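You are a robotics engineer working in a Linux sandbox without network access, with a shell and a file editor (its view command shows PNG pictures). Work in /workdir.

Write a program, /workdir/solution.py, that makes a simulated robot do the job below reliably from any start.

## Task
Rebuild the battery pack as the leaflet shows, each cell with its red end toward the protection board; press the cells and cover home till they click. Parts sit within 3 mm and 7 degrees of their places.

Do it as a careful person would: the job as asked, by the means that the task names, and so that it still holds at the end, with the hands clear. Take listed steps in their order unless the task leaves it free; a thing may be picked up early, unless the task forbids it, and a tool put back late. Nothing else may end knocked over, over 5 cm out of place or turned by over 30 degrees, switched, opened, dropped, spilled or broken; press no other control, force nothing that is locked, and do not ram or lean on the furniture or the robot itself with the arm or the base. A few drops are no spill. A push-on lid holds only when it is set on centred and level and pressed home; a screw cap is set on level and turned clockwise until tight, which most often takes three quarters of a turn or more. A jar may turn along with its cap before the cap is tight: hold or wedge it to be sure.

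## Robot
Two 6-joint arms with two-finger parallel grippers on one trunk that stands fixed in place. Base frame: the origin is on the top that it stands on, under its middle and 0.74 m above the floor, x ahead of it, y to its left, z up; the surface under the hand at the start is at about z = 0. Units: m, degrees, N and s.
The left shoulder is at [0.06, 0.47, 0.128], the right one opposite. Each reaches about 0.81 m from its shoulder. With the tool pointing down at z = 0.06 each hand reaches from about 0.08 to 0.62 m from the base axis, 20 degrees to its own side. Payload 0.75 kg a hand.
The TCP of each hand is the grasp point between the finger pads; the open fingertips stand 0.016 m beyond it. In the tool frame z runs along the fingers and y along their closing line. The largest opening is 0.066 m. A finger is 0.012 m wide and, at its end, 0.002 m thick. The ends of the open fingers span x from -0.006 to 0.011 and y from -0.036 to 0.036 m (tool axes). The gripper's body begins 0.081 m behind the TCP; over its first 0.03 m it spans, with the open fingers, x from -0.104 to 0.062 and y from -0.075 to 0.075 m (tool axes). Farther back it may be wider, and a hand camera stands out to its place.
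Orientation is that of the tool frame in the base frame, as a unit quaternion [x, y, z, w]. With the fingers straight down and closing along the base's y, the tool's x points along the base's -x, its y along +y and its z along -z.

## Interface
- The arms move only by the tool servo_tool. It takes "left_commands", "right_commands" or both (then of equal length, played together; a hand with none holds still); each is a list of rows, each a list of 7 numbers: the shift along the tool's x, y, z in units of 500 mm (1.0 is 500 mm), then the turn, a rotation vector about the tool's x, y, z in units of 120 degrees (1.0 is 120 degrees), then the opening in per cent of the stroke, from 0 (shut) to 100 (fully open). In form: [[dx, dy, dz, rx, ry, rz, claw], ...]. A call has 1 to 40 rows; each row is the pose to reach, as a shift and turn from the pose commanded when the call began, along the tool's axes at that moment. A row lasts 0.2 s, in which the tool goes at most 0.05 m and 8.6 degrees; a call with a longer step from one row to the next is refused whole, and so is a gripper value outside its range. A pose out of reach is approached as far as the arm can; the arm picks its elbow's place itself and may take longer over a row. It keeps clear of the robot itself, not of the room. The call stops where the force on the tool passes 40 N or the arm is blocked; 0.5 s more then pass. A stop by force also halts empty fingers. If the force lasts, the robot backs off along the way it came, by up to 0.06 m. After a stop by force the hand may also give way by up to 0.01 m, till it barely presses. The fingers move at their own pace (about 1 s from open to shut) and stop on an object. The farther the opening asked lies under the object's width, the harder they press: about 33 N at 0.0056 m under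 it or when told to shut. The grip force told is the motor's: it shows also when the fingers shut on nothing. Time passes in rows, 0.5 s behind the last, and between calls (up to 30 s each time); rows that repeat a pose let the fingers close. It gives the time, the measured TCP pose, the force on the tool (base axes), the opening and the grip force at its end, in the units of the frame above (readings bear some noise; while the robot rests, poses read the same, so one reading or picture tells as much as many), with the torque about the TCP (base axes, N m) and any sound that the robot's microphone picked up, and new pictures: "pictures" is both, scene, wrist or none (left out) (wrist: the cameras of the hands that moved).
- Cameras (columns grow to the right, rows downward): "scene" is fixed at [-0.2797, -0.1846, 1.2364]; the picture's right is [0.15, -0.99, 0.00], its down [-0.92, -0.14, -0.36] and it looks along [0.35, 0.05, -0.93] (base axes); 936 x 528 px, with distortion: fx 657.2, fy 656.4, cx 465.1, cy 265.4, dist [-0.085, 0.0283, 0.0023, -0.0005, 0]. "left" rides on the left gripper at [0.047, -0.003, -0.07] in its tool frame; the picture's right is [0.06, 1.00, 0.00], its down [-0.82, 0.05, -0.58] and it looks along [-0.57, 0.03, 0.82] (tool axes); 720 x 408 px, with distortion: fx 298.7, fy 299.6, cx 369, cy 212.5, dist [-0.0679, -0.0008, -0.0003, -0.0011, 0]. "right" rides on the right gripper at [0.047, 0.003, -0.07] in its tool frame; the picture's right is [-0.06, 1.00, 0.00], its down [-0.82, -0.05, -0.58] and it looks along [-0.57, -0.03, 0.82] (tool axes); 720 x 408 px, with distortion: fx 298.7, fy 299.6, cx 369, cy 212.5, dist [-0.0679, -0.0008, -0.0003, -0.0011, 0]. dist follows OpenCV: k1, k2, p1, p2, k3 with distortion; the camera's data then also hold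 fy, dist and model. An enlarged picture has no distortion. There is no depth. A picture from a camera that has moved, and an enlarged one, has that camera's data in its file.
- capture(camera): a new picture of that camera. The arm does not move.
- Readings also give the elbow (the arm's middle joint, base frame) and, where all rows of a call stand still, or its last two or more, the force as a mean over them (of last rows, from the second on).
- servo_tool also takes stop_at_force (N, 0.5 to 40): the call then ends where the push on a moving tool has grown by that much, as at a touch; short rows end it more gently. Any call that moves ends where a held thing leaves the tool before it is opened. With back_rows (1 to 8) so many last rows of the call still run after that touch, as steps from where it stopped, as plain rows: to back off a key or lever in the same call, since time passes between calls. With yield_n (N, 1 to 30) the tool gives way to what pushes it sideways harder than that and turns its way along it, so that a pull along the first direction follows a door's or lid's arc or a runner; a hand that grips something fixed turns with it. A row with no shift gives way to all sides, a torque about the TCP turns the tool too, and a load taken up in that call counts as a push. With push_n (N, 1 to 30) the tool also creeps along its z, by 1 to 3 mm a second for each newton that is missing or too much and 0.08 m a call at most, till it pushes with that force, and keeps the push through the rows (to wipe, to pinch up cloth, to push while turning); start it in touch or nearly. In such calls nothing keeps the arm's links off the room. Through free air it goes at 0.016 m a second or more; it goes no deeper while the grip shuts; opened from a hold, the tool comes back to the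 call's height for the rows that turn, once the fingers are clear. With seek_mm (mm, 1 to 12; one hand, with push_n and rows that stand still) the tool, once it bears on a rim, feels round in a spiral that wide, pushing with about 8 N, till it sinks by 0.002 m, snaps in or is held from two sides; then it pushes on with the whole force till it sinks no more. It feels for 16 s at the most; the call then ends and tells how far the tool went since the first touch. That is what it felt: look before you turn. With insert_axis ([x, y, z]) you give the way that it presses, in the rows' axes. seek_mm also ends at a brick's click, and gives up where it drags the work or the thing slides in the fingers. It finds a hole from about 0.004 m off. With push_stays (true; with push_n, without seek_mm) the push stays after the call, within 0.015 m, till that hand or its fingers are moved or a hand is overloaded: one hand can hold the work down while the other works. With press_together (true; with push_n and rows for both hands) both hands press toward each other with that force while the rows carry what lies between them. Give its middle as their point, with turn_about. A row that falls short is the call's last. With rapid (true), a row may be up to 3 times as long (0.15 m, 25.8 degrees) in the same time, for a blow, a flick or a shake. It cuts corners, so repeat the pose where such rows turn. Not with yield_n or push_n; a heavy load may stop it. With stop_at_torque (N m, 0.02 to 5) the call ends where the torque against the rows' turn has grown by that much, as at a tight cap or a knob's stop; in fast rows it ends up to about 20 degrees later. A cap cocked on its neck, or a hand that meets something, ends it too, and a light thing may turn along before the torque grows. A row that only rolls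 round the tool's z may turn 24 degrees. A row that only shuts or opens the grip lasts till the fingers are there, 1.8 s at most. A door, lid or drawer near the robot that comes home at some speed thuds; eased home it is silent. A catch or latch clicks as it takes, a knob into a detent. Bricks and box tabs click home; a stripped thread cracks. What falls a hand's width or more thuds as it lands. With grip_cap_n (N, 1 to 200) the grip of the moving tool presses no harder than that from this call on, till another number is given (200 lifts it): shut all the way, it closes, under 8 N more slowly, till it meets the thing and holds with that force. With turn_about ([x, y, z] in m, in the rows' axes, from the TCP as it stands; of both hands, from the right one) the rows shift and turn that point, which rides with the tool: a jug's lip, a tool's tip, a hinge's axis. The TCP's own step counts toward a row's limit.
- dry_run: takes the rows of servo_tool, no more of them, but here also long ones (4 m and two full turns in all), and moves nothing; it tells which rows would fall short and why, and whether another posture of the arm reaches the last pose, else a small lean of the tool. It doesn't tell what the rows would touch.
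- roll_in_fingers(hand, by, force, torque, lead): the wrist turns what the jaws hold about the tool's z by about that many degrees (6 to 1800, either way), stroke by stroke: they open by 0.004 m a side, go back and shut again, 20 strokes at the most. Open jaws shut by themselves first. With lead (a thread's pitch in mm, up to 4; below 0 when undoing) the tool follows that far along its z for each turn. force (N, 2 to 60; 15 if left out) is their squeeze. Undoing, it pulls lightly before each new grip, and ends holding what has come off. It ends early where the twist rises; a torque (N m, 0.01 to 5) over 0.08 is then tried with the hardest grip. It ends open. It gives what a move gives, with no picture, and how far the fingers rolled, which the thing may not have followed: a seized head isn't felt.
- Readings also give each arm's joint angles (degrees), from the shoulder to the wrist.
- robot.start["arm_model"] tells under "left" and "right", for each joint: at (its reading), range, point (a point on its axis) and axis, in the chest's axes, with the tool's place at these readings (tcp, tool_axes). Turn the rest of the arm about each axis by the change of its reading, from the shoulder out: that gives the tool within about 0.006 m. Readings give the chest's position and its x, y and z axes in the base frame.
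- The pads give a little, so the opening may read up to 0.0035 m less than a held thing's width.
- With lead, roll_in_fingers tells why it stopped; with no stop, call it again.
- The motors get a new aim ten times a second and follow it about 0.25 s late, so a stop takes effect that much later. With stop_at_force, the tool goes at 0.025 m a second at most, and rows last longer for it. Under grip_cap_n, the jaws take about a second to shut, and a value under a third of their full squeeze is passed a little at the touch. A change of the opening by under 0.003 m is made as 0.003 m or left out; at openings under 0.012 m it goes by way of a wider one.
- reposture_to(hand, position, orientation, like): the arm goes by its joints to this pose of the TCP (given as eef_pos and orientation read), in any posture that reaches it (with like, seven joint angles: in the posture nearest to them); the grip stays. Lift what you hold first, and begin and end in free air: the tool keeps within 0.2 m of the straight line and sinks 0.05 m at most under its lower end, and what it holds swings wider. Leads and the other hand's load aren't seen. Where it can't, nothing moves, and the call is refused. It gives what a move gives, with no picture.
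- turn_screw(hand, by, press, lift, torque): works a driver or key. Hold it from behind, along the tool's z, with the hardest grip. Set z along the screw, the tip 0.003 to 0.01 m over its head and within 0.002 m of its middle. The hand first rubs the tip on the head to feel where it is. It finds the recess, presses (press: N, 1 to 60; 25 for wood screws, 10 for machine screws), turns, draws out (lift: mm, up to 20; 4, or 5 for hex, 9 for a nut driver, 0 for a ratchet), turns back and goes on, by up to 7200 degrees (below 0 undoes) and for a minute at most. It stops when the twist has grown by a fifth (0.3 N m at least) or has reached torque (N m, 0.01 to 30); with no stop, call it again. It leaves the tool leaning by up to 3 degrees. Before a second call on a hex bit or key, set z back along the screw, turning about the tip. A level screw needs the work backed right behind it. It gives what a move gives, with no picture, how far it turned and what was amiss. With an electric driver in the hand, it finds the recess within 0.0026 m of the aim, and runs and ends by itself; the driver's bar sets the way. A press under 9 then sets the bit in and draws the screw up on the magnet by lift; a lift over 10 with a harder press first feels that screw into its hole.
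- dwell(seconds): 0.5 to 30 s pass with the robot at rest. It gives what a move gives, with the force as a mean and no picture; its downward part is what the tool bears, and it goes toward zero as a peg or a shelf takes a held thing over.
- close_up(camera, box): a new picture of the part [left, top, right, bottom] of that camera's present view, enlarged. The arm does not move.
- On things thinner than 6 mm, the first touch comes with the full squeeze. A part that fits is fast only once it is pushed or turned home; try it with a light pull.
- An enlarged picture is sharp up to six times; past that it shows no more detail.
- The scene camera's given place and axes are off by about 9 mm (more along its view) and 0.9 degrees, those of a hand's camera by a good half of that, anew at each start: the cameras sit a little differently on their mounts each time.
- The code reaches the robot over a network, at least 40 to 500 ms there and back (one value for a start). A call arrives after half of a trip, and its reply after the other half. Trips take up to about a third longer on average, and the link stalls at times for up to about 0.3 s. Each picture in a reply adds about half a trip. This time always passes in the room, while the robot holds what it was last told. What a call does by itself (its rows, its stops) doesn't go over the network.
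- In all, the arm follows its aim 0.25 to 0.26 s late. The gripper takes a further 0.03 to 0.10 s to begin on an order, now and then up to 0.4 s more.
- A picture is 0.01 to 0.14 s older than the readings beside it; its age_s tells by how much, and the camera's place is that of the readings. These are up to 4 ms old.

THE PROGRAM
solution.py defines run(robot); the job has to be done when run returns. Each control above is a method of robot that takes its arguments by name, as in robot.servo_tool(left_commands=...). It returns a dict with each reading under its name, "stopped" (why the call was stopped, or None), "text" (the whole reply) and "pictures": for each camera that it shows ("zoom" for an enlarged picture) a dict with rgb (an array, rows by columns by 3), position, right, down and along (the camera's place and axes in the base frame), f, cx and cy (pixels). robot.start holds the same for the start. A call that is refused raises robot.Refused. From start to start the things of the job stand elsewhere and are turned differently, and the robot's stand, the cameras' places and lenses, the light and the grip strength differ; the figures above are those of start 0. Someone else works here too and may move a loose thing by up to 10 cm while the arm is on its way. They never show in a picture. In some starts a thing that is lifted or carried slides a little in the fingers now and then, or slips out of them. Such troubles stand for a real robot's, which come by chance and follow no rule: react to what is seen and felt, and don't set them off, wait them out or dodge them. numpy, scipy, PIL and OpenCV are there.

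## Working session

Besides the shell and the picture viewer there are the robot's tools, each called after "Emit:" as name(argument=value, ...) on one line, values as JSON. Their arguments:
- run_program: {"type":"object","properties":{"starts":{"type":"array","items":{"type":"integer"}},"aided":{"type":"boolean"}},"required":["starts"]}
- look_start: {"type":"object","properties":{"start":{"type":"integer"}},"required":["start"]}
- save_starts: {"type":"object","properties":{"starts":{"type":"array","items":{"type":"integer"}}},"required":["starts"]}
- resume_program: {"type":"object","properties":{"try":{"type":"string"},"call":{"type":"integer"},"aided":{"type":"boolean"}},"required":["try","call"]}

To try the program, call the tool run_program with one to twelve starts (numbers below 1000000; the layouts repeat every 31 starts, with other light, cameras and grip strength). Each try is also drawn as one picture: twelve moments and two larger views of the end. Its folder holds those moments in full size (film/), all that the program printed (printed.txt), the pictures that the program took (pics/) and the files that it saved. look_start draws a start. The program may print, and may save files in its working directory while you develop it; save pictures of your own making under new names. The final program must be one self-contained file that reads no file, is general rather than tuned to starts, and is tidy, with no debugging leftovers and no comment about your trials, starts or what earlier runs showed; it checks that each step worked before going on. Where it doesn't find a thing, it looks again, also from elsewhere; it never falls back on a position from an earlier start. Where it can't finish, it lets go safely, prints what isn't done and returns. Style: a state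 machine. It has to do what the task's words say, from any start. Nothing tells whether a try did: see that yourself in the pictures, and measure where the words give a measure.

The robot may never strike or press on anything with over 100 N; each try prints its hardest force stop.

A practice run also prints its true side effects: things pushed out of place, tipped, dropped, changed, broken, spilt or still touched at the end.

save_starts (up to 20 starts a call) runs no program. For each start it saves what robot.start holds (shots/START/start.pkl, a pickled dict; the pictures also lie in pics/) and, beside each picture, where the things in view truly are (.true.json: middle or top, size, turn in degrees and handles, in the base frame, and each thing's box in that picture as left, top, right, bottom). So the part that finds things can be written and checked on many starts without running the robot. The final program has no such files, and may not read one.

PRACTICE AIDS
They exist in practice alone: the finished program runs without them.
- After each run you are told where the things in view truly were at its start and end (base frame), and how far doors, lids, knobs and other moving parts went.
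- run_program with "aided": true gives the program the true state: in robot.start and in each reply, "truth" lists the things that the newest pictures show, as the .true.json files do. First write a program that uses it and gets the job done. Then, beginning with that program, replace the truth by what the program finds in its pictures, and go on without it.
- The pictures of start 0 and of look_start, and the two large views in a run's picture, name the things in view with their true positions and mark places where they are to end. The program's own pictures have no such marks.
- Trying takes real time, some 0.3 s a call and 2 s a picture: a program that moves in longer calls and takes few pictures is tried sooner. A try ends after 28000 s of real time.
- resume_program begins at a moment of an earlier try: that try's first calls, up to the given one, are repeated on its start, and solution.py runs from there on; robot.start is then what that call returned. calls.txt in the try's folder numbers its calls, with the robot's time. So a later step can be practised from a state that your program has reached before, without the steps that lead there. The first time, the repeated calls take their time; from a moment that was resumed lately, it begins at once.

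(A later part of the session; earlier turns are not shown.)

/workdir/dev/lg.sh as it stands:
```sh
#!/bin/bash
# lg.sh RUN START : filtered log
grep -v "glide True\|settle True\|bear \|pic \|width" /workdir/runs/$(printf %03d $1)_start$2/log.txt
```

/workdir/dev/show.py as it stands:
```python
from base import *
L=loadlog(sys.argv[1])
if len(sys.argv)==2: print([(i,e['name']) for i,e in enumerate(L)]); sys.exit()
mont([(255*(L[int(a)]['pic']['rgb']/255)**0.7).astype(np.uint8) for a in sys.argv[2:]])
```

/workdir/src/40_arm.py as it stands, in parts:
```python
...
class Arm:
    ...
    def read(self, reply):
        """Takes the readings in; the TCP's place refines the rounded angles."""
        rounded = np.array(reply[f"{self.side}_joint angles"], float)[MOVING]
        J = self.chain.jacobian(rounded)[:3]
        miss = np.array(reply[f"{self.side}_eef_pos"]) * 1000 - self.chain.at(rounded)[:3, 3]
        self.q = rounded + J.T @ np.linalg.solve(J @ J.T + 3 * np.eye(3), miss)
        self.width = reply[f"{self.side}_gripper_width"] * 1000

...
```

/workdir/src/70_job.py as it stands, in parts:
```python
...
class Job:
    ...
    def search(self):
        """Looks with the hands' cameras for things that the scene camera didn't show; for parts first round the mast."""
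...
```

```bash
cd /workdir; for s in 4 7; do echo == $s; dev/lg.sh 16 $s | grep -v "fit_shell\|settle\|> lay\|> carry\|refine_held\|snap\|grip True 25" | cut -c1-200 | sed -n '/> choose/,$p' | awk '/> choose/{n++} n>=6' | head -70; done
```

```text
== 4
> choose call 205
   plan cell 2 of the near row left 0.69 (12.3 -148.3 9.1|y-111.4 p-0.1 r0.0) (12.3 -148.3 2.1|t0) try 1
> approach call 205
   refine_part (12.0 -148.6 11.8|y-111.6 p-5.0 r-0.0) 0.94/251(e0.86/78)
   plan left 0.75 (11.8 -149.0 4.8|t3)
> grasp call 211
      grip True 0 16.70 (12.8 -149.4 4.1|t3)
> press call 230
> choose call 239
   plan cell 3 of the near row left 14.34 (-230.3 57.7 9.1|y89.9 p-0.0 r0.0) (-231.9 49.7 5.4|t24) try 1
> approach call 239
   refine_part (-230.8 57.4 6.5|y90.5 p-2.0 r0.0) 0.96/238(e0.97/71)
   plan left 22.52 (-231.2 49.4 5.8|t24)
> grasp call 244
> choose call 249
   plan cell 3 of the near row left 22.41 (-230.8 57.4 6.5|y90.5 p-2.0 r0.0) (-231.2 49.4 5.8|t24) try 2
> approach call 249
   refine_part (-230.5 58.9 9.5|y89.7 p0.5 r-0.0) 0.86/243(e0.70/77)
   plan left 15.23 (-232.1 50.9 5.8|t24)
> grasp call 253
> choose call 258
   plan cell 3 of the near row left 15.87 (-230.5 58.9 9.5|y89.7 p0.5 r0.0) (-232.4 66.9 5.1|t24) try 3
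> approach call 258
   refine_part (-231.0 60.1 7.8|y89.8 p0.5 r0.0) 0.95/241(e0.92/72)
   plan left 17.70 (-232.2 68.1 5.1|t24)
> grasp call 261
> choose call 266
   plan cell 3 of the near row left 17.60 (-231.0 60.1 7.8|y89.8 p0.5 r0.0) (-232.2 68.1 5.1|t24) try 4
> approach call 266
   refine_part (-230.0 58.3 9.4|y89.8 p0.6 r-0.0) 0.97/234(e1.00/79)
   plan left 16.43 (-231.6 66.3 5.8|t24)
> grasp call 270
> choose call 275
   plan cell 3 of the near row left 16.05 (-230.0 58.3 9.4|y89.8 p0.6 r0.0) (-231.5 50.8 6.8|t31) try 5
> approach call 275
   refine_part (-229.3 58.1 8.5|y90.5 p-0.8 r-0.0) 0.97/235(e1.00/70)
   plan left 18.77 (-230.4 50.1 7.0|t36)
> grasp call 278
> choose call 284
   plan cell 3 of the near row left 18.04 (-229.3 58.1 8.5|y90.5 p-0.8 r0.0) (-230.4 50.1 7.0|t36) try 6
> approach call 284
   refine_part (-241.0 61.9 5.6|y88.3 p1.9 r0.0) 0.93/221(e0.91/69)
   refine_part (-237.2 58.2 9.2|y89.5 p0.5 r-0.0) 0.91/234(e0.96/82)
   refine_part (-238.3 57.2 7.3|y90.6 p-0.7 r0.0) 0.87/225(e0.67/73)
   plan left 50.75 (-238.9 33.2 5.8|t24)
> choose call 295
   plan cell 3 of the near row left 48.75 (-238.3 57.2 7.3|y90.6 p-0.7 r0.0) (-238.9 33.2 5.8|t24) try 7
> approach call 295
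   refine_part (-238.1 57.8 6.9|y90.6 p-2.4 r-0.0) 0.99/302(e1.00/87)
   plan left 46.79 (-238.8 33.7 6.2|t30)
> grasp call 298
      grip True 0 16.70 (-237.5 33.1 6.3|t30)
> press call 320
   ! call 330 left stopped in row 3 (left hand): the held thing left the tool; the commanded pose is now the measured one ['stopped in row 3 (left hand): the held thing left the tool; the commanded po
> choose call 331
   plan cover right 0.85 (20.1 88.8 4.7|y0.2 p-0.1 r-0.1) (20.1 88.8 10.7|t8) try 1
> inspect call 331
   find_seated False protection board (104.1 0.0 17.7|y-90.2 p-0.2 r0.3) 0.35/130(e0.28/53)
   find_seated True protection board (103.9 -0.2 18.6|y-89.7 p0.1 r0.1) 0.83/181(e0.89/57)
   find_seated True cell 1 of the far row (56.7 14.9 26.7|y-0.1 p1.3 r0.0) 0.96/152(e0.97/32)
   find_seated False cell 2 of the far row (-13.0 15.0 26.0|y0.0 p0.0 r-0.0) 0.00/0(e0.00/0)
   find_seated True cell 2 of the far row (-13.0 14.8 26.4|y-0.5 p0.6 r-0.0) 0.94/155(e0.77/43)
   find_seated True cell 3 of the far row (-82.0 15.0 26.2|y-0.3 p-0.0 r0.1) 0.85/114(e0.60/35)
   find_seated True cell 1 of the near row (55.8 -14.8 26.5|y0.4 p-0.2 r0.1) 0.72/125(e0.57/44)
   find_seated True cell 2 of the near row (-13.0 -14.7 26.4|y0.2 p0.0 r0.2) 0.84/155(e0.79/43)
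   find_seated True cell 3 of the near row (-81.6 -14.5 27.4|y0.1 p-0.0 r0.2) 0.76/121(e0.61/36)
> approach call 343
   refine_part (20.9 88.3 3.2|y-0.0 p0.1 r0.2) 0.84/576(e1.00/56)
   plan right 0.94 (20.8 88.3 9.2|t8)
> grasp call 346
== 7
> choose call 220
   plan cell 3 of the near row left 2.61 (-205.6 131.9 9.1|y-167.3 p-0.1 r0.0) (-205.1 133.0 4.2|t14) try 1
> approach call 220
   refine_part (-204.8 134.9 9.1|y-168.8 p1.6 r0.0) 0.89/235(e1.00/69)
   plan left 4.79 (-212.4 134.9 4.6|t19)
> grasp call 223
   ! call 226 left None [] [-13.5   9.   17.5]
   ! call 227 left None [] [-13.    9.   17.2]
> choose call 228
   plan cell 3 of the near row left 4.33 (-204.8 134.9 9.1|y-168.8 p1.6 r0.0) (-212.2 134.6 3.5|t14) try 2
> approach call 228
   refine_part (-203.0 136.0 8.6|y-169.3 p-1.2 r-0.0) 0.71/244(e0.65/84) 0.71/245(e0.65/84) 0.53/219(e0.43/89)
   plan left 6.69 (-211.0 135.7 4.6|t18)
> grasp call 232
   ! call 236 left None [] [-12.8   7.7  17.9]
   ! call 237 left None [] [-13.5   7.7  24.4]
      grip True 0 17.00 (-206.8 135.2 6.9|t18)
> press call 253
> choose call 261
   plan cell 1 of the near row right 4.75 (-66.6 -129.7 9.1|y-0.3 p-0.0 r-0.0) (-66.7 -131.3 5.4|t24) try 1
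> approach call 261
   refine_part (-66.6 -130.9 9.1|y0.7 p-0.1 r0.0) 0.88/230(e0.67/73)
   plan right 2.50 (-66.6 -132.2 3.2|t12)
> grasp call 267
> choose call 277
   plan cell 1 of the near row right 1.50 (-66.6 -130.9 9.1|y0.7 p-0.1 r0.0) (-66.6 -132.2 3.2|t12) try 2
> approach call 277
   refine_part (-69.1 -131.2 7.0|y0.2 p-2.6 r-0.0) 0.88/232(e0.74/72)
   plan right 3.09 (-69.3 -132.1 3.1|t12)
> grasp call 281
> choose call 287
   plan cell 1 of the near row right 3.35 (-69.1 -131.2 7.0|y0.2 p-2.6 r0.0) (-76.7 -132.1 3.4|t13) try 3
> approach call 287
   refine_part (-67.1 -130.4 9.9|y0.5 p-1.0 r0.0) 0.74/231(e0.47/89) 0.91/247(e0.80/86)
   refine_part (-67.8 -130.7 9.2|y0.9 p0.3 r0.0) 0.98/228(e1.00/68)
   plan right 3.93 (-67.2 -131.9 5.4|t20)
> grasp call 295
> choose call 300
   plan cell 1 of the near row right 3.44 (-67.8 -130.7 9.2|y0.9 p0.3 r0.0) (-60.4 -132.1 4.5|t20) try 4
> approach call 300
   refine_part (-67.9 -130.3 9.9|y0.8 p-0.1 r0.0) 0.96/235(e1.00/84)
   plan right 3.52 (-60.6 -131.7 5.2|t20)
> grasp call 303
> choose call 309
   plan cell 1 of the near row right 3.60 (-67.9 -130.3 9.9|y0.8 p-0.1 r0.0) (-75.2 -131.9 5.2|t20) try 5
> approach call 309
   refine_part (-67.3 -130.6 10.2|y0.3 p-1.1 r0.0) 0.93/243(e0.82/89)
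   plan right 4.65 (-66.6 -132.6 5.7|t25)
> grasp call 313
> choose call 318
   plan cell 1 of the near row right 3.30 (-67.3 -130.6 10.2|y0.3 p-1.1 r0.0) (-59.9 -131.0 6.2|t11) try 6
> approach call 318
   refine_part (-67.9 -130.7 9.9|y0.6 p-0.1 r0.0) 0.98/242(e0.99/90)
   plan right 3.48 (-60.5 -131.1 5.9|t10)
> grasp call 322
      grip True 0 17.00 (-60.2 -128.1 8.1|t10)
> press call 342
> choose call 350
   plan cover right 0.00 (-1.1 100.6 4.7|y-3.0 p0.1 r-0.0) (-1.2 100.7 10.7|t0) try 1
> inspect call 350
   find_seated False protection board (104.2 0.3 17.9|y-90.2 p-0.0 r-0.4) 0.21/117(e0.26/43)
   find_seated True protection board (103.9 0.3 19.1|y-89.8 p0.4 r0.1) 0.74/176(e0.76/55)
   find_seated True cell 1 of the far row (56.6 15.0 26.6|y-0.3 p1.2 r-0.0) 0.94/152(e0.84/31)
   find_seated False cell 2 of the far row (-13.0 15.0 26.0|y0.0 p0.0 r-0.0) 0.00/0(e0.00/0)
   find_seated True cell 2 of the far row (-13.0 15.0 26.3|y0.2 p0.2 r-0.1) 0.95/160(e0.84/45)
   find_seated True cell 3 of the far row (-81.9 15.1 26.3|y-0.6 p0.1 r0.1) 0.84/111(e0.61/36)
   find_seated True cell 1 of the near row (55.6 -14.6 27.0|y-0.3 p0.2 r0.1) 0.77/128(e0.68/44)
   find_seated True cell 2 of the near row (-12.9 -14.6 26.6|y0.2 p0.1 r0.2) 0.86/160(e0.82/45)
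   find_seated True cell 3 of the near row (-81.4 -14.4 27.7|y0.1 p0.2 r0.2) 0.71/118(e0.54/37)
> approach call 360
```

```bash
cd /workdir; for s in 4 7; do echo == $s; awk '/^> /{p=($2=="grasp")} p' runs/016_start$s/log.txt | tail -$([ $s = 4 ] && echo 62 || echo 95) | cut -c1-130; done; cd dev; python show.py 16:7; python show.py 16:6 20 21
```

```text
== 4
      grip True 0 16.70 (147.9 -82.9 6.3|t1)
      glide True (149.4 -83.4 50.0|t1) [ 1.5 -0.4 -1.3] [-1.5 -1.1 -4.2]
   width 16.70 held (3.0 0.0 9.0|y179.7 p-0.0 r-0.0)
> grasp call 211
      glide True (13.6 -150.0 25.4|t3) [ 1.3 -2.   0.6] [-2.5  7.6  0.3]
      settle True [ 0.5 -0.6  0.5] 0.17
      glide True (11.5 -146.9 5.5|t3) [-0.3  2.   0.6] [1.3 0.1 1.9]
      settle True [ 0.8 -0.4 -0.8] 0.46
      grip True 0 16.70 (12.8 -149.4 4.1|t3)
      glide True (10.9 -150.2 46.7|t3) [-2.  -0.8 -2.4] [ 0.  -0.4 -3.9]
   width 16.70 held (2.9 -0.0 8.2|y-0.3 p7.7 r0.0)
> grasp call 244
      glide True (-221.7 51.0 25.1|t24) [1.3 0.8 1. ] [ 0.3 -0.1  1.8]
      settle True [-0.1 -0.6 -1.1] 0.28
      glide True (-227.6 49.0 11.1|t24) [ 3.5 -0.4  5.2] [ 0.4 -5.  12. ]
      grip True 25.00 23.90 (-227.6 49.1 11.1|t24)
      glide True (-231.4 47.7 34.6|t24) [-3.8 -1.4 -6.4] [ 0.2 -0.5 -2.8]
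   width 24.70 held None
> grasp call 253
      glide True (-222.8 52.2 25.3|t24) [1.2 1.5 1.2] [ 6.3 -5.6 -1.9]
      settle True [-0.2 -0.1 -0.2] 0.46
      glide True (-228.9 50.2 11.2|t24) [ 3.2 -0.8  5.4] [-0.2 -4.9 12.5]
      grip True 25.00 23.90 (-228.9 50.2 11.2|t24)
      glide True (-232.3 49.6 34.0|t24) [-3.4 -0.6 -7.2] [ 0.   0.1 -2.5]
   width 24.70 held None
> grasp call 261
      glide True (-222.8 68.5 25.1|t24) [1.3 0.6 1.6] [ 0.6 -1.4  2.7]
      settle True [-0.2  0.3 -0.9] 0.33
      glide True (-229.4 68.5 11.3|t24) [2.8 0.4 6.1] [ 0.9 -5.  12. ]
      grip True 25.00 23.90 (-229.4 68.5 11.3|t24)
      glide True (-232.8 67.3 34.2|t24) [-3.4 -1.1 -7.1] [-0.2 -1.5 -3.9]
   width 24.30 held None
> grasp call 270
      glide True (-222.4 66.3 25.8|t24) [1.1 0.2 1.7] [ 0.2 -1.4  0.9]
      settle True [ 0.4 -0.1 -0.4] 0.44
      glide True (-228.4 65.9 11.4|t24) [ 3.2 -0.4  5.6] [ 0.8 -4.5 12.5]
      grip True 25.00 23.90 (-228.5 65.9 11.4|t24)
      glide True (-232.6 66.5 34.0|t25) [-4.2  0.5 -7.5] [-0.4 -0.2 -3.6]
   width 24.70 held None
> grasp call 278
      glide True (-217.6 48.6 21.9|t36) [ 1.1 -1.8 -1.2] [-4.6  6.1  0.6]
      settle True [ 0.1  0.1 -0.4] 0.11
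      glide True (-223.8 51.7 13.8|t35) [6.6 1.6 6.8] [ 4.7 -9.4  4. ]
      grip True 25.00 24.70 (-223.9 51.7 13.8|t35)
      glide True (-229.7 50.9 35.9|t36) [-5.8 -0.8 -7.9] [-1.1 -0.6 -2.9]
   width 24.70 held None
> grasp call 298
      glide True (-229.8 34.5 22.3|t30) [-1.   0.  -1.2] [-4.1  5.6  0.8]
      settle True [-0.3  0.6 -1. ] 0.43
      glide True (-234.7 33.5 9.7|t30) [ 4.1 -0.2  3.5] [ 1.3 -5.5  9.5]
      settle False [ 1.4 -0.5  2. ] 0.57
      grip True 0 16.70 (-237.5 33.1 6.3|t30)
      glide True (-243.5 33.4 45.4|t31) [-5.9  0.3 -5.9] [-0.7 -0.5 -3.9]
   width 16.70 held (27.6 0.0 14.9|y-0.3 p0.3 r0.0)
> grasp call 346
      glide True (23.3 89.6 31.3|t8) [-0.2  1.4  2.3] [1.3 1.  2.4]
      settle True [-0.8  0.1 -0.9] 0.66
      glide True (19.5 88.3 10.6|t8) [-1.4  0.   1.4] [0.6 0.  2.2]
      settle False [-0.4 -1.  -1.5] 0.22
      grip True 0 56.20 (18.8 87.9 8.2|t8)
      glide True (21.5 86.6 48.1|t8) [ 2.8 -1.4 -5.1] [-0.2 -0.3 -4. ]
   width 56.20 held (0.2 -0.0 20.7|y179.9 p-8.3 r-0.0)
== 7
   width 17.00 held (2.1 0.0 11.7|y179.8 p-0.1 r-0.0)
> grasp call 119
      glide True (56.6 -102.7 27.0|t0) [-0.7  0.2  0.5] [-0.1  1.4  2.5]
      settle True [-0.7  0.2  0.5] 0.57
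      glide True (59.0 -101.1 6.3|t0) [ 1.6  1.9 -0.1] [0.3 0.2 2.4]
      settle False [ 1.5  0.7 -0.2] 0.55
      grip True 0 17.00 (56.6 -105.6 6.1|t0)
      glide True (59.9 -107.5 48.5|t1) [ 3.3 -1.9 -2.5] [ 1.3 -0.5 -4.5]
   width 17.00 held (3.5 0.0 8.6|y179.8 p-0.1 r-0.0)
> grasp call 151
      glide True (-147.9 -81.2 28.0|t0) [ 0.9 -0.2  1.6] [-1.2 -1.5  2.3]
      settle True [ 0.4 -0.1  0.7] 0.34
      glide True (-149.1 -80.3 7.0|t0) [-0.3  0.8  0.5] [ 0.2 -1.3  2.4]
      settle True [-0.3  0.8  0.5] 0.32
      grip True 0 17.00 (-149.2 -81.4 6.6|t0)
      glide True (-151.3 -82.4 50.1|t1) [-2.1 -1.  -1.5] [-1.   0.2 -3.6]
   width 17.00 held (2.7 -0.0 9.1|y-179.6 p-0.2 r0.0)
> grasp call 183
      glide True (-187.5 -13.2 25.6|t6) [-3.7 -0.3 -0.6] [-2.3  6.8  0.2]
      settle False [ 0.9 -0.1  2.2] 0.38
      glide True (-184.1 -13.2 6.0|t5) [ 1.4  0.5 -0.3] [-0.4 -1.8  7.3]
      settle False [ 1.5  0.5 -0.3] 0.50
      grip True 0 17.00 (-185.1 -12.5 6.0|t5)
      glide True (-187.9 -13.6 47.7|t6) [-2.9 -1.1 -3.3] [-0.6  0.3 -3.9]
   width 17.00 held (11.9 0.0 10.8|y-0.4 p7.8 r0.0)
> grasp call 223
      glide True (-214.0 128.8 25.8|t19) [-0.6  0.3  2.2] [ 1.1 -0.5  3. ]
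      settle True [-0.7 -0.7 -0.1] 0.60
   ! call 226 left None [] [-13.5   9.   17.5]
      glide True (-213.0 131.6 10.8|t19) [-0.6 -3.3  6.1] [-13.5   9.   17.5]
   ! call 227 left None [] [-13.    9.   17.2]
      grip True 25.00 25.50 (-212.9 131.7 10.8|t19)
      glide True (-213.9 132.9 29.7|t19) [ -0.9   1.2 -11. ] [-0.9 -1.4 -3.7]
   width 24.80 held None
> grasp call 232
      glide True (-211.7 127.8 22.7|t18) [-1.5 -1.8 -1. ] [-3.1  4.2  0.1]
      settle True [ 0.8  0.3 -0.1] 0.25
      glide True (-209.1 134.4 10.2|t18) [ 1.9 -1.3  5.5] [-5.8  3.5 11.3]
   ! call 236 left None [] [-12.8   7.7  17.9]
   ! call 237 left None [] [-13.5   7.7  24.4]
      settle False [ 1.9 -1.   5.2] 0.13
      grip True 0 17.00 (-206.8 135.2 6.9|t18)
      glide True (-215.9 135.3 34.1|t17) [ -9.1   0.1 -17.8] [-0.7 -0.6 -4.6]
   width 17.00 held (-1.0 -0.0 14.5|y-0.4 p-0.1 r0.0)
> grasp call 267
      glide True (-65.7 -129.4 19.1|t12) [ 0.9 -1.4 -3.7] [ 2.3  7.8 -1.2]
      settle False [-0.8  0.8  1.8] 0.63
      glide True (-66.2 -130.3 9.0|t12) [0.4 1.9 5.7] [ 2.9  1.8 11.9]
      grip True 25.00 24.40 (-66.2 -130.2 8.9|t12)
      glide True (-65.8 -131.9 31.2|t12) [ 0.4 -1.8 -7.6] [ 1.  -0.8 -3.6]
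   width 24.80 held None
> grasp call 281
      glide True (-67.3 -126.5 20.6|t12) [ 1.1  1.4 -2. ] [ 3.5  8.3 -1.3]
      settle True [-0.6 -0.5  0.1] 0.50
      glide True (-70.2 -128.6 9.2|t12) [-0.9  3.5  6.1] [ 1.5 -1.   6.7]
      grip True 25.00 24.80 (-70.1 -128.6 9.2|t12)
      glide True (-69.5 -129.9 33.9|t12) [ 0.6 -1.3 -5.3] [ 0.2 -0.2 -3.5]
   width 24.80 held None
> grasp call 295
      glide True (-71.7 -125.7 25.2|t20) [-1.6  0.1  1. ] [0.9 1.2 1.6]
      settle True [-0.1  0.  -1.4] 0.30
      glide True (-68.3 -129.1 10.8|t20) [-1.1  2.8  5.4] [ 3.1  4.  10.7]
      grip True 25.00 24.80 (-68.3 -129.1 10.8|t20)
      glide True (-66.3 -133.1 32.0|t20) [ 1.9 -4.  -8.8] [ 0.4  0.3 -2.9]
   width 24.80 held None
> grasp call 303
      glide True (-58.4 -124.7 26.6|t19) [-0.6  0.9  2.6] [1.4 0.5 2.3]
      settle True [-0.7 -0.7  0.1] 0.50
      glide True (-61.8 -128.4 11.1|t20) [-1.3  3.3  5.9] [ 3.  -0.1 10.9]
      grip True 25.00 24.40 (-62.0 -128.3 11.1|t20)
      glide True (-60.4 -132.9 34.9|t20) [ 1.6 -4.6 -6.2] [ 0.5 -0.7 -3.1]
   width 24.80 held None
> grasp call 313
      glide True (-68.8 -122.9 22.6|t25) [ 0.3  1.7 -1.2] [ 4.1 10.9 -0.2]
      settle True [-0.5 -0.6  0.4] 0.42
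      glide True (-67.9 -129.1 12.3|t25) [-1.3  3.6  6.6] [2.3 3.3 8.7]
      grip True 25.00 24.40 (-67.9 -129.1 12.3|t25)
      glide True (-66.6 -132.4 35.8|t25) [ 1.3 -3.3 -6.5] [ 1.   0.6 -3.2]
   width 24.80 held None
> grasp call 322
      glide True (-56.7 -128.4 25.6|t10) [ 0.9  0.5 -0. ] [-1.3 -5.8  0.9]
      settle True [-0.7 -0.4  0.1] 0.46
      glide True (-59.8 -130.5 8.4|t10) [0.6 0.6 2.5] [ 0.8 -3.   6. ]
      settle False [0.5 0.7 2.4] 0.33
      grip True 0 17.00 (-60.2 -128.1 8.1|t10)
      glide True (-58.8 -134.0 42.7|t10) [  1.4  -5.9 -10.4] [ 0.3  0.2 -2.5]
   width 17.00 held (-4.8 -0.0 15.6|y-0.2 p-7.9 r0.0)
> grasp call 363
      glide True (-0.2 102.2 30.4|t0) [0.5 2.1 0.8] [1.6 0.3 2.9]
      settle True [ 0.6 -0.5 -0.5] 0.45
      glide True (-2.3 101.7 14.3|t1) [-1.6  1.6  4.8] [0.6 1.4 3.1]
      settle True [ 0.4  0.3 -0.7] 0.37
      grip True 0 56.60 (0.1 100.2 7.9|t0)
      glide True (0.8 100.5 49.1|t1) [ 0.7  0.3 -3.8] [-0.1 -0.3 -3.9]
   width 56.60 held (3.8 -0.0 20.4|y-179.8 p0.3 r-0.0)
[(0, 'begin'), (1, 'survey'), (2, 'survey'), (3, 'calibrate'), (4, 'calibrate'), (5, 'calibrate'), (6, 'calibrate'), (7, 'calibrate'), (8, 'calibrate'), (9, 'calibrate'), (10, 'calibrate'), (11, 'calibrate'), (12, 'calibrate'), (13, 'approach'), (14, 'carry'), (15, 'check'), (16, 'approach'), (17, 'carry'), (18, 'approach'), (19, 'carry'), (20, 'approach'), (21, 'carry'), (22, 'approach'), (23, 'carry'), (24, 'approach'), (25, 'approach'), (26, 'carry'), (27, 'approach'), (28, 'approach'), (29, 'approach'), (30, 'approach'), (31, 'approach'), (32, 'approach'), (33, 'approach'), (34, 'carry'), (35, 'inspect'), (36, 'inspect'), (37, 'inspect'), (38, 'approach'), (39, 'carry')]
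```

```bash
cd /workdir/dev; cat > laystat.py <<'EOF'
import glob,re,sys
for f in sorted(glob.glob('/workdir/runs/%03d_start*/log.txt'%int(sys.argv[1]))):
    S=re.split(r'\n> ',open(f).read()); seat=None
    for k,s in enumerate(S):
        if s.startswith('choose'):
            m=re.search(r'plan (.*?) (left|right)',s); seat=m and (m.group(1).replace(' of the ','').replace(' row',''),m.group(2)[0])
        if s.startswith('lay') and sys.argv[2] in seat[0]:
            g=re.findall(r'glide \w+ (\(.*?\)) (\[.*?\]) (\[.*?\])',s); st=re.findall(r'settle \w+ (\[.*?\])',s); gr=re.findall(r'grip.*(\(.*\))',s)
            nx=S[k+1]; b=re.findall(r'bear.*?\] (\d+) \(\S+ \S+ (\S+)\|',nx)
            if len(g)>2: print(f.split('start')[1][:2].strip('/').rjust(2),seat[0][-10:].ljust(10),seat[1],'at',g[-3][0].ljust(22),st[-1].ljust(17),'end',g[-2][0].ljust(22),g[-2][1].ljust(17),g[-2][2].ljust(20),(gr or [''])[0].ljust(22),' '.join(x[1] for x in b),'SNAP0' if 'snap' in s else '','' if 'snap' in nx or 'board' in seat[0] else 'NOSNAP',S[k+2][:2])
EOF
python laystat.py 16 cell
```

```text
 1 cell 2far  l at (-6.9 15.2 32.6|t10)   [-0.3  0.4  0.3]  end (-11.4 15.0 24.2|t0)   [0.5 0.4 5.3]     [-6.9  9.5  6.3]     (-11.2 15.2 24.1|t0)   40.0 36.2 33.8   ch
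 1 cell 3far  l at (-87.1 16.0 29.4|t8)   [ 0.2  0.3 -0.3]  end (-82.7 15.0 21.2|t3)   [-0.4  0.2  4. ]  [-1.4  0.6  9.5]     (-81.7 15.5 21.1|t3)   39.2 37.1 33.8   ch
 1 cell 1far  r at (50.2 15.3 29.8|t9)    [-0.1 -0.4 -0.9]  end (52.8 14.9 22.8|t1)    [-2.6 -0.3  5.8]  [-3.6 -7.8  2.5]     (52.2 15.3 21.2|t1)    39.8 36.3 33.3   ch
 1 cell 3near l at (-81.9 -14.7 33.8|t4)  [ 0.4 -0.2 -0.5]  end (-79.9 -15.1 23.1|t7)  [ 0.3 -0.   1.9]  [-0.4 -1.1  4.3]     (-78.9 -14.3 23.0|t7)  39.2 37.1 33.9   ch
 1 cell 1near l at (54.6 -12.9 33.6|t10)  [ 2.8  1.  -0.6]  end (52.2 -14.7 25.0|t1)   [ 1.2 -1.   6.1]  [-4.2  8.6  3.5]     (52.1 -14.5 25.0|t1)   40.4 35.7   ch
 1 cell 2near l at (-2.4 -14.2 35.1|t3)   [-0.1  0.5 -0. ]  end (-9.1 -14.3 23.4|t8)   [-3.   0.1  2.3]  [-4.6 10.8  6. ]     (-9.1 -14.1 23.3|t8)   37.7 35.0   ch
10 cell 3far  l at (-77.4 13.9 32.3|t9)   [ 0.3  1.3 -1. ]  end (-81.9 14.1 24.2|t1)   [ 1.3 -0.6  6.1]  [-3.9  8.   3.4]     (-82.9 13.8 20.4|t2)   41.0 38.6 33.7   ch
10 cell 2far  r at (-9.2 15.0 29.1|t11)   [-0.  -0.   0.2]  end (-12.5 15.3 20.5|t1)   [1.1 0.2 2.6]     [-1.6 -1.  10.5]     (-13.8 15.0 20.4|t0)   37.8 35.3 33.4   ch
10 cell 1far  r at (51.8 16.5 32.3|t11)   [ 0.2  0.5 -0.1]  end (57.1 15.2 20.8|t1)    [-0.5  0.2  3.1]  [-2.6 -4.3  6.3]     (56.5 13.4 20.6|t0)    39.2 36.4 33.8   ch
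10 cell 2near r at (-11.7 -14.1 29.9|t1)  [ 0.2  1.5 -0.7]  end (-14.6 -14.7 21.6|t8)  [0.7 0.2 3.7]     [-0.5 -2.5  7.4]     (-15.6 -12.7 21.1|t9)  39.1 35.6 33.0   ch
10 cell 1near r at (59.0 -13.1 31.1|t2)   [-0.5 -0.2 -0.5]  end (54.3 -14.1 22.9|t8)   [0.2 0.3 3. ]     [-1.9 -2.6  8.8]     (54.1 -13.9 21.4|t8)   37.8 36.4 33.7   ch
10 cell 3near l at (-76.4 -15.3 32.1|t12) [0.6 1.  1. ]     end (-79.5 -15.1 23.9|t2)  [ 0.8 -0.2  4.5]  [-4.5 13.3  5.9]     (-78.9 -15.0 20.7|t1)  39.8 36.4 33.1   ch
17 cell 1far  l at (54.1 14.2 34.7|t9)    [ 0.4  0.  -1. ]  end (58.1 14.4 25.2|t1)    [1.3 0.3 3.5]     [ 2.8 -4.7  3.7]     (57.9 15.8 24.8|t1)    38.6 36.1 33.1   ch
17 cell 3far  l at (-76.8 15.4 29.0|t11)  [-0.2  0.  -0.4]  end (-79.8 15.2 21.7|t1)   [ 1.2 -0.1  3.5]  [-4.9  5.4  7.7]     (-80.1 13.4 20.4|t1)   39.9 37.5 34.8 32.8   ch
17 cell 2far  l at (-14.8 15.4 31.0|t8)   [ 0.4 -0.  -0.7]  end (-10.5 15.5 20.5|t2)   [-0.5  0.4  3. ]  [0.2 0.9 8.7]        (-9.6 15.5 20.4|t2)    40.1 36.7 33.8   ch
17 cell 1near l at (54.8 -15.5 32.9|t7)   [0.2 0.4 0.9]     end (59.2 -15.7 21.3|t2)   [ 0.7 -0.4  2.8]  [ 0.1 -3.1  6.5]     (58.9 -13.9 20.6|t2)   39.0 36.6 33.5   ch
17 cell 3near l at (-71.7 -14.3 28.5|t8)  [-0.9 -0.3 -1.2]  end (-75.1 -14.3 20.9|t2)  [0.9 0.2 3.4]     [-1.7  4.7  7.1]     (-74.7 -11.7 20.5|t2)  38.0 35.9 33.0   ch
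17 cell 2near l at (-8.8 -14.8 30.0|t8)   [ 0.3 -0.4 -0. ]  end (-13.4 -14.9 20.8|t2)  [ 0.9 -0.1  3.1]  [-5.   6.6  5.7]     (-12.9 -12.8 20.5|t2)  39.5 36.7 33.4   ch
22 cell 2far  l at (-7.5 13.9 29.9|t8)    [ 0.3  0.2 -0.3]  end (-13.3 15.0 22.6|t2)   [1.2 0.2 5.8]     [-3.8  9.9  5.7]     (-12.7 15.4 22.6|t2)   39.6 35.4 33.4   ch
22 cell 3far  l at (-83.3 15.4 31.7|t10)  [-0.9 -0.2 -1.1]  end (-80.4 15.3 24.4|t1)   [-0.5  0.3  5.5]  [ 1.1 -5.1  1.8]     (-79.3 15.6 24.5|t0)   40.1 36.4 33.8   ch
22 cell 1far  r at (51.8 16.7 28.7|t9)    [-1.2 -0.4  1.1]  end (56.9 15.5 20.5|t1)    [0.3 0.4 3.6]     [-5.3 -9.1  8.6]     (56.0 14.0 20.4|t1)    38.2 36.1 33.2   ch
22 cell 2near l at (-15.0 -15.0 36.0|t2)  [-0.4  0.2 -0.2]  end (-12.3 -15.3 25.6|t8)  [-0.2 -0.3  4.6]  [ 2.  -3.7  2.9]     (-12.1 -15.8 25.6|t8)  39.3 34.2   ch
22 cell 1near r at (51.9 -14.5 32.4|t2)   [ 0.2  0.5 -0.1]  end (55.5 -14.9 24.7|t8)   [-0.2  0.   3.2]  [-1.6 -6.6  5.3]     (54.2 -15.3 22.0|t8)   38.3 36.5 33.9   ch
22 cell 3near l at (-70.4 -16.2 35.1|t2)  [-0.1 -0.6  0.2]  end (-73.6 -14.8 25.9|t7)  [0.5 0.5 4.7]     [-3.6 10.1  5.5]     (-73.2 -15.2 25.8|t7)  39.7 36.3 33.9   ch
25 cell 3far  l at (-76.4 13.9 30.8|t10)  [ 0.2 -0.5  0.6]  end (-81.9 15.5 21.7|t1)   [-0.3  0.3  2.5]  [-3.   8.   5.8]     (-81.2 13.4 20.5|t0)   38.8 36.4 33.6   ch
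25 cell 2far  l at (-10.1 15.0 32.9|t10)  [ 0.6 -0.1 -0.7]  end (-12.5 14.0 25.2|t1)   [ 1.  -0.2  5.8]  [-2.9  8.7  3.9]     (-11.6 13.6 21.3|t1)   37.2 35.6   ch
25 cell 1far  r at (52.2 15.4 29.5|t3)    [ 0.2  0.1 -0.3]  end (56.5 15.2 23.0|t7)    [ 0.2 -0.1  4.2]  [ -5.1 -11.    7.2]  (54.9 14.8 21.1|t7)    39.3 37.8 33.8   ch
25 cell 2near r at (-10.9 -16.4 33.5|t1)  [0.4 0.1 0.6]     end (-14.4 -14.9 22.4|t8)  [0.2 0.7 3.6]     [-0.6 -1.7  6.9]     (-16.2 -15.0 21.1|t9)  40.1 36.8 33.8   ch
25 cell 3near l at (-92.8 -15.3 35.3|t2)  [-0.1 -0.4 -0.6]  end (-89.4 -14.9 23.6|t8)  [-0.2 -0.  -0.1]  [ 0.9 -2.1  7.8]     (-90.7 -14.2 22.6|t8)  38.8 SNAP0 NOSNAP ch
25 cell 1near r at (50.4 -14.5 36.7|t2)   [0.  0.1 1.9]     end (55.1 -14.9 27.7|t8)   [-0.  -0.   3.1]  [-3.  -8.   4.9]     (55.0 -14.7 24.8|t9)   38.2 35.9 33.9   ch
27 cell 3far  l at (-85.1 14.8 31.2|t7)   [ 0.2 -0.   0.3]  end (-78.5 14.8 21.4|t3)   [ 2.2 -0.1  3.2]  [ 0.9 -2.9  6.3]     (-79.6 13.4 20.1|t3)   38.5 35.8 33.5   ch
27 cell 2far  l at (-8.1 14.1 31.7|t10)   [ 0.1 -0.9 -0.3]  end (-12.5 14.5 24.1|t1)   [ 0.8 -0.1  5.5]  [-4.5 10.   4.5]     (-12.9 15.3 20.1|t1)   40.0 38.3 34.0   ch
27 cell 1far  r at (69.5 16.5 28.6|t8)    [ 0.2 -1.1 -0.2]  end (66.7 15.8 20.2|t2)    [0.8 0.5 4.9]     [-2.1 -2.4 13.1]     (66.2 14.9 20.7|t2)    39.2 38.6 34.2   ch
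27 cell 3near l at (-69.3 -14.6 36.7|t5)  [-0.1  0.4 -1.7]  end (-73.0 -15.5 27.0|t15) [ 0.7 -0.4  6.1]  [-1.6  4.4  5. ]     (-71.7 -14.9 23.1|t15) 40.6 37.2 33.0   ch
27 cell 1near r at (66.0 -14.4 36.2|t9)   [-0.4  0.1 -0.2]  end (64.2 -14.6 25.8|t1)   [0.7 0.2 2.7]     [-0.8 -1.   7.1]     (64.7 -14.9 25.7|t1)   38.5 35.1 32.8   ch
27 cell 2near l at (-14.6 -15.9 39.3|t1)  [-0.5  1.5 -0.8]  end (-13.8 -14.9 28.3|t8)  [-0.1  0.1  4.7]  [ 1.7 -5.2  2.4]     (-13.5 -14.6 27.2|t8)  39.2 36.5 33.9   ch
 3 cell 2far  r at (-16.1 17.4 31.8|t9)   [-1.1 -0.4 -1.2]  end (-11.7 15.6 24.1|t1)   [-0.7  0.2  5.8]  [-4.5 -6.5  5.1]     (-11.5 15.7 20.6|t1)   40.2 36.4 33.4   ch
 3 cell 1far  r at (50.7 15.0 31.2|t10)   [-0.5 -0.1  0.6]  end (54.9 15.5 22.6|t1)    [-0.5  0.3  3.2]  [-4.1 -4.7  6.3]     (55.3 15.0 20.6|t1)    39.1 35.4 33.5   ch
 3 cell 3far  l at (-77.9 14.5 30.3|t9)   [0.1 0.  1.6]     end (-84.0 15.6 23.4|t7)   [ 0.7 -0.1  5.7]  [-5.5 10.5  3.2]     (-83.9 15.2 23.4|t7)   41.1 36.4 34.0   ch
 3 cell 2near r at (-15.4 -12.9 39.8|t4)  [-0.  -1.1  0.3]  end (-12.6 -14.4 30.0|t6)  [-0.8 -0.   5.6]  [-4.1 -8.3  4.7]     (-12.7 -14.6 26.6|t7)  40.6 39.0 33.6   ch
 3 cell 1near r at (62.4 -14.6 29.1|t1)   [-0.2  0.1  0.1]  end (66.4 -14.3 24.7|t8)   [-0.5  0.4  5.1]  [-4.4 -5.9  8.2]     (65.8 -14.3 21.6|t9)   39.1 37.3 33.7   ch
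 3 cell 3near l at (-78.2 -15.5 33.4|t8)  [-0.4  0.9  0.2]  end (-83.8 -14.7 26.2|t2)  [0.6 0.4 6. ]     [-5.8 12.6  4.2]     (-81.0 -13.9 23.9|t2)  39.5 36.1 35.1 32.9   ch
30 cell 3far  l at (-76.1 15.5 31.7|t10)  [ 0.1 -0.6  0.3]  end (-80.7 14.9 23.5|t1)   [0.4 0.1 4.7]     [-2.8  9.7  7. ]     (-80.2 14.4 20.9|t1)   39.9 37.2 34.0   ch
30 cell 2far  l at (-6.0 13.7 32.0|t12)   [ 0.5 -0.5 -0.1]  end (-11.0 14.2 23.7|t6)   [0.8 0.3 5.5]     [-1.1  4.7  7.3]     (-10.7 13.5 22.7|t6)   41.0 37.3 34.3   ch
30 cell 1far  r at (60.3 15.3 30.3|t3)    [-0.4  0.1  0.6]  end (55.6 14.6 22.0|t7)    [ 0.2 -0.3  3. ]  [ 0.2 -0.6  6.2]     (55.8 14.6 22.0|t7)    39.4 36.2 33.9   ch
30 cell 2near l at (-8.4 -15.2 34.5|t17)  [-0.4  0.1 -0.8]  end (-10.1 -16.5 28.3|t12) [ 1.2 -0.7  5.1]  [-2.2  8.2  4.3]     (-9.1 -16.2 26.0|t12)  41.2 39.9 36.7 34.2   ch
30 cell 1near r at (42.3 -16.2 37.5|t6)   [-0.1  0.5 -0.5]  end (46.7 -15.4 26.2|t11)  [-0.4  0.6  3.4]  [-1.1 -7.6  6. ]     (45.8 -14.8 24.2|t11)  38.1 35.2   ch
30 cell 3near l at (-69.9 -15.4 38.9|t13) [-0.   0.2 -0.7]  end (-73.8 -16.0 30.6|t19) [ 0.7 -0.2  4.7]  [-2.   8.4  4.4]     (-73.3 -14.6 28.2|t19) 40.3 39.2 35.1 33.4   ch
 4 cell 3far  l at (-81.1 15.1 30.2|t9)   [ 1.2 -1.3 -1.3]  end (-79.9 15.4 21.2|t1)   [-0.7  0.4  4.1]  [-3.   1.2  5.7]     (-80.0 15.4 21.2|t1)   39.1 36.3 34.3   ch
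 4 cell 1far  r at (51.0 17.1 31.8|t8)    [ 0.3  0.  -0.1]  end (58.3 14.9 21.6|t3)    [ 0.9 -0.1  4.6]  [-3.5 -7.5  7.2]     (56.7 14.9 20.3|t3)    38.8 34.2   ch
 4 cell 2far  l at (-9.0 13.7 31.3|t9)    [ 0.   0.4 -1. ]  end (-13.7 14.7 24.8|t1)   [ 1.1 -0.   6.1]  [-5.9  6.9  4. ]     (-13.8 14.8 24.8|t1)   40.1 35.6 33.5   ch
 4 cell 1near r at (59.3 -13.5 32.1|t10)  [ 0.4 -0.3 -1.1]  end (56.9 -15.0 21.2|t0)   [ 2.1 -0.   0.9]  [-0.4  1.3  5.5]     (55.9 -14.6 21.0|t0)   39.6 37.2 33.0   ch
 4 cell 2near l at (-15.4 -14.9 33.8|t1)  [-0.2  0.5 -0.3]  end (-12.6 -15.1 22.9|t9)  [-0.9  0.3  3.3]  [ 2.6 -3.9  1.9]     (-12.9 -14.7 22.9|t9)  39.3 36.5 34.2   ch
 4 cell 3near l at (-108.4 -14.4 39.4|t12) [-0.4  0.1 -0.8]  end (-107.3 -14.3 28.4|t2) [-0.3 -0.   5.4]  [-0.4 -0.6 11.6]     (-107.3 -18.4 28.7|t3) 40.2 36.7 33.5   ch
 6 cell 2far  l at (-9.0 15.4 33.7|t11)   [-0.6  0.1 -0.7]  end (-11.8 13.4 24.4|t6)   [ 2.5 -0.7  3.8]  [-2.6  8.9  1.9]     (-12.0 13.2 22.5|t6)   40.1 34.1   ch
 6 cell 1far  r at (52.3 15.6 32.4|t3)    [-0.1  0.3  0.2]  end (55.4 14.8 26.3|t7)    [-0.6  0.2  6.2]  [ -2.  -12.6  10.5]  (51.4 14.0 22.4|t7)    41.5 41.3 41.1  NOSNAP ch
 6 cell 3far  l at (-78.0 16.8 36.4|t3)   [-0.2  0.1 -0.1]  end (-74.8 14.8 28.6|t7)   [ 0.  -0.3  2.4]  [-0.7 -1.   6.9]     (-76.0 14.1 25.4|t7)   39.4 37.1 33.8   ch
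 6 cell 1far  r at (49.7 15.9 39.8|t3)    [-2.5  0.6  7.4]  end (49.8 15.5 38.3|t6)    [-6.2  0.5 17.3]  [1.9 2.9 4. ]                                 NOSNAP la
 6 cell 1far  r at (50.1 15.3 38.4|t5)    [-2.9  0.2 16.3]  end (49.9 15.4 38.6|t12)   [-8.6  0.2 27.2]  [ -5.7 -16.2  35.4]                           NOSNAP la
 6 cell 1far  r at (50.1 15.6 38.7|t8)    [-2.1  0.3 17.1]  end (49.9 15.7 38.6|t7)    [-7.9  0.3 27.6]  [-0.2 -0.6  1.8]                              NOSNAP la
 6 cell 1far  r at (49.6 15.6 30.4|t8)    [-2.3 -0.2  8.8]  end (49.2 15.8 30.7|t17)   [-8.3 -0.1 19.8]  [ -5.  -10.6  35. ]                          SNAP0 NOSNAP la
 6 cell 1far  r at (48.4 15.7 30.6|t2)    [-2.5 -0.2  9.2]  end (48.1 16.3 30.7|t6)    [-8.4  0.4 20.5]  [0.8 2.7 3.2]                                 NOSNAP la
 6 cell 1far  r at (48.4 15.9 31.2|t6)    [-2.1  0.3  8.7]  end (47.7 16.2 30.8|t2)    [-8.1  0.5 19.9]  [0.3 2.2 3.9]                                 NOSNAP laTraceback (most recent call last):
  File "/workdir/dev/laystat.py", line 10, in <module>
    if len(g)>2: print(f.split('start')[1][:2].strip('/').rjust(2),seat[0][-10:].ljust(10),seat[1],'at',g[-3][0].ljust(22),st[-1].ljust(17),'end',g[-2][0].ljust(22),g[-2][1].ljust(17),g[-2][2].ljust(20),(gr or [''])[0].ljust(22),' '.join(x[1] for x in b),'SNAP0' if 'snap' in s else '','' if 'snap' in nx or 'board' in seat[0] else 'NOSNAP',S[k+2][:2])
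                                                                                                                                                                                                                                                                                                                                                     ~^^^^^
IndexError: list index out of range
```

```bash
cd /workdir; dev/lg.sh 16 1 | cut -c1-200 | grep -v "settle\|grip True\|snap" | sed -n '/> choose/,$p' | head -70; echo ======; dev/lg.sh 16 27 | cut -c1-200 | grep -B14 -A6 "> recover"; echo ======; grep -B14 -A8 "passed its limit" runs/016_start3/log.txt | cut -c1-200
```

```text
> choose call 81
   plan protection board right 0.09 (240.1 -80.6 0.6|y31.9 p-3.7 r0.1) (240.6 -80.3 9.5|t4) try 1
> approach call 81
   refine_part (238.9 -82.2 2.5|y32.6 p-5.7 r4.1) 0.95/346(e0.89/122)
   plan right 0.59 (240.0 -82.2 11.4|t7)
> grasp call 84
> carry call 93
   refine_held (4.1 0.1 23.4|y179.7 p-2.1 r-0.7) 0.95/152(e0.90/78)
   fit_shell [-0.5  0.9 -0.1 -0.4  0.3  0.2] 0.88/663(e0.87/285)
> lay call 96
> carry call 105
   refine_held (4.0 0.0 23.3|y-180.0 p-2.8 r-0.4) 0.96/145(e0.93/73)
   fit_shell [-0.1  0.9 -0.9 -0.3  0.2  0.2] 0.94/652(e0.87/263)
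> lay call 108
> carry call 116
   refine_held (4.2 0.0 23.0|y-180.0 p-2.5 r-0.2) 0.90/145(e0.84/73)
   fit_shell [-0.2  1.3 -0.4 -0.3  0.3  0.1] 0.93/644(e0.86/260)
> lay call 119
> check call 125
   fit_shell [ 0.2  0.3 -0.8 -0.3  0.3 -0. ] 0.95/763(e0.90/334)
   find_seated True protection board (104.3 0.5 18.0|y-90.0 p-0.1 r0.2) 0.86/512(e0.94/163)
> choose call 128
   plan cell 2 of the far row left 0.69 (-181.0 0.7 14.1|y-179.8 p-0.0 r0.0) (-181.0 0.7 7.1|t0) try 1
> approach call 128
   refine_part (-180.6 -0.1 14.2|y179.9 p0.0 r0.0) 0.87/247(e0.68/80)
   plan left 0.76 (-180.6 -0.1 7.2|t0)
> grasp call 133
> carry call 138
   refine_held (3.8 0.0 8.4|y-179.9 p-0.1 r-0.0) 0.84/171(e0.76/76)
   fit_shell [ 0.8 -0.4  0.1 -0.2 -0.  -0.1] 0.90/506(e0.75/141)
> lay call 142
> press call 152
> choose call 163
   plan cell 3 of the far row left 0.69 (-115.7 -81.6 14.1|y-177.9 p-0.0 r0.0) (-115.7 -81.6 7.1|t0) try 1
> approach call 163
   refine_part (-116.7 -82.2 10.9|y-177.5 p2.4 r-0.0) 0.94/238(e0.90/72)
   plan left 1.59 (-116.9 -82.2 5.9|t2)
> grasp call 167
   ! call 171 left None [] [  6.6  -9.1 -23.1]
> carry call 171
   ! call 173 left stopped in row 8 (left hand): the held thing left the tool; the commanded pose is now the measured one ['stopped in row 8 (left hand): the held thing left the tool; the commanded po
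> recover call 173
> survey call 175
   loose ce(-83.2 -140.8 9.1|y1.2 p0.0 r0.0) ce(-109.4 -66.7 14.1|y157.6 p-0.0 r0.0) ce(-123.9 98.3 14.1|y-100.6 p-0.0 r0.0) ce(144.2 -82.2 14.1|y179.4 p-0.0 r0.0) ce(45.7 -99.2 14.1|y136.1 p0.0 r0.0)
> search call 177
   loose ce(-83.2 -140.8 9.1|y1.2 p0.0 r0.0) ce(-109.4 -66.7 14.1|y157.6 p-0.0 r0.0) ce(-123.9 98.3 14.1|y-100.6 p-0.0 r0.0) ce(144.2 -82.2 14.1|y179.4 p-0.0 r0.0) ce(45.7 -99.2 14.1|y136.1 p0.0 r0.0)
> choose call 177
   plan cell 3 of the far row left 0.69 (-109.4 -66.7 14.1|y157.6 p-0.0 r0.0) (-109.4 -66.7 7.1|t0) try 2
> approach call 177
   refine_part (-110.3 -66.5 12.6|y156.3 p0.2 r0.0) 0.87/241(e0.68/78)
   plan left 0.96 (-110.3 -66.5 6.6|t0)
> grasp call 180
> carry call 187
   refine_held (5.2 0.1 6.2|y-179.7 p1.9 r0.0) 0.87/173(e0.80/80)
   fit_shell [ 1.6 -0.3 -0.2  0.3 -0.2  0.5] 0.54/286(e0.14/124)
   fit_shell [-3.2 -0.4 -0.1  0.6 -0.3  0.5] 0.84/279(e0.75/132)
> lay call 191
> press call 199
> choose call 207
   plan cell 1 of the far row right 0.70 (144.2 -82.2 14.1|y179.4 p-0.0 r0.0) (144.2 -82.2 7.1|t0) try 1
> approach call 207
   refine_part (142.5 -82.1 12.5|y179.0 p1.3 r-0.0) 0.94/241(e0.91/74)
   plan right 0.99 (142.4 -82.1 6.5|t1)
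> grasp call 212
> carry call 217
   refine_held (3.7 -0.1 7.0|y180.0 p0.9 r0.0) 0.86/173(e0.80/79)
   fit_shell [-1.8 -0.1 -0.7  0.5 -0.1  0.5] 0.72/524(e0.15/94)
> lay call 221
> press call 231
> choose call 240
======
      grip True 25.00 24.90 (-79.6 13.4 20.1|t3)
> press call 96
   ! call 105 left None ['heard: snap'] [-0.1 -2.2 13.7]
> choose call 108
   plan cell 2 of the far row left 0.69 (-180.0 76.2 14.1|y-0.1 p0.0 r-0.0) (-180.0 76.2 7.1|t0) try 1
> approach call 108
   refine_part (-180.7 75.5 13.6|y-0.0 p-0.3 r-0.0) 0.89/237(e0.78/74)
   plan left 0.76 (-180.7 75.5 6.6|t0)
> grasp call 112
      settle False [ 0.1  0.7 -1.4] 0.26
      grip True 0 17.10 (-180.4 75.0 5.8|t1)
   ! call 122 left stopped in row 7 (left hand): the held thing left the tool; the commanded pose is now the measured one ['stopped in row 7 (left hand): the held thing left the tool; the commanded po
      glide False (-182.0 75.7 50.6|t1) [-1.5  0.7 -0.1] [-1.6  1.6  0.2]
> carry call 122
> recover call 122
      grip True 25.00 25.10 (-182.3 75.5 50.7|t1)
> survey call 124
   loose ce(38.5 -191.4 9.1|y148.4 p0.0 r0.0) ce(174.6 -81.5 14.1|y12.8 p0.0 r0.0) ce(-114.4 -131.8 9.1|y92.3 p0.0 r0.0) ce(-181.3 76.2 14.1|y0.1 p0.0 r0.0) co(20.5 89.3 4.8|y0.1 p0.0 r-0.0)
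> search call 126
   loose ce(38.5 -191.4 9.1|y148.4 p0.0 r0.0) ce(174.6 -81.5 14.1|y12.8 p0.0 r0.0) ce(-114.4 -131.8 9.1|y92.3 p0.0 r0.0) ce(-181.3 76.2 14.1|y0.1 p0.0 r0.0) co(20.5 89.3 4.8|y0.1 p0.0 r-0.0) ce(-11.0 
> choose call 130
======
   ! call 208 left None ['heard: snap'] [ 2.3 -4.5 16.2]
      bear [-0.   1.9  1.1  0.5  0.   0. ] 21 (-82.3 14.6 34.0|t1) [ 2.3 -4.5 16.2]
      glide True (-83.2 15.0 56.2|t1) [1.4 1.5 1. ] [-0.5  1.1 -2.8]
> choose call 211
   plan cell 2 of the near row right 1.15 (187.0 -15.0 13.4|y12.5 p1.3 r0.0) (188.1 -15.4 7.5|t11) try 1
> approach call 211
   pic 31 right f484
   refine_part (189.2 -15.2 13.9|y12.9 p-1.6 r-0.0) 0.85/238(e0.66/88)
   plan right 1.15 (190.0 -15.0 6.9|t6)
> grasp call 216
      glide True (187.2 -16.7 27.6|t6) [-0.6 -1.2  0.8] [ 4.2  3.7 -1.2]
      settle True [0.2 0.4 0.6] 0.62
      glide True (188.2 -15.5 12.2|t6) [-1.8 -0.6  5.3] [-4.3 -1.6 16.8]
   ! call 223 right None [] [-12.8  -6.4  25.8]
   ! call 224 right stopped in row 2 (right hand): the force on the tool passed its limit at 40 N (the readings are from after the stop); the commanded pose is now the measured one ['stops so far: 1, 
      settle False [-1.9 -0.5  5.4] 0.52
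   ! call 225 right None ['stops so far: 1, the hardest at 40 N'] [-1.4 -0.2  0.6]
      grip True 0 17.00 (188.0 -15.2 12.5|t6)
   ! call 226 right None ['stops so far: 1, the hardest at 40 N'] [ 0.   1.2 -3.7]
      glide True (187.4 -14.9 56.0|t6) [-0.6  0.3 -1.5] [ 0.   1.2 -3.7]
   width 17.00 held (1.7 -0.0 14.7|y-179.9 p8.0 r0.0)
> carry call 226
   ! call 228 right None ['stops so far: 1, the hardest at 40 N'] [-3.7 -6.7 -0.8]
```

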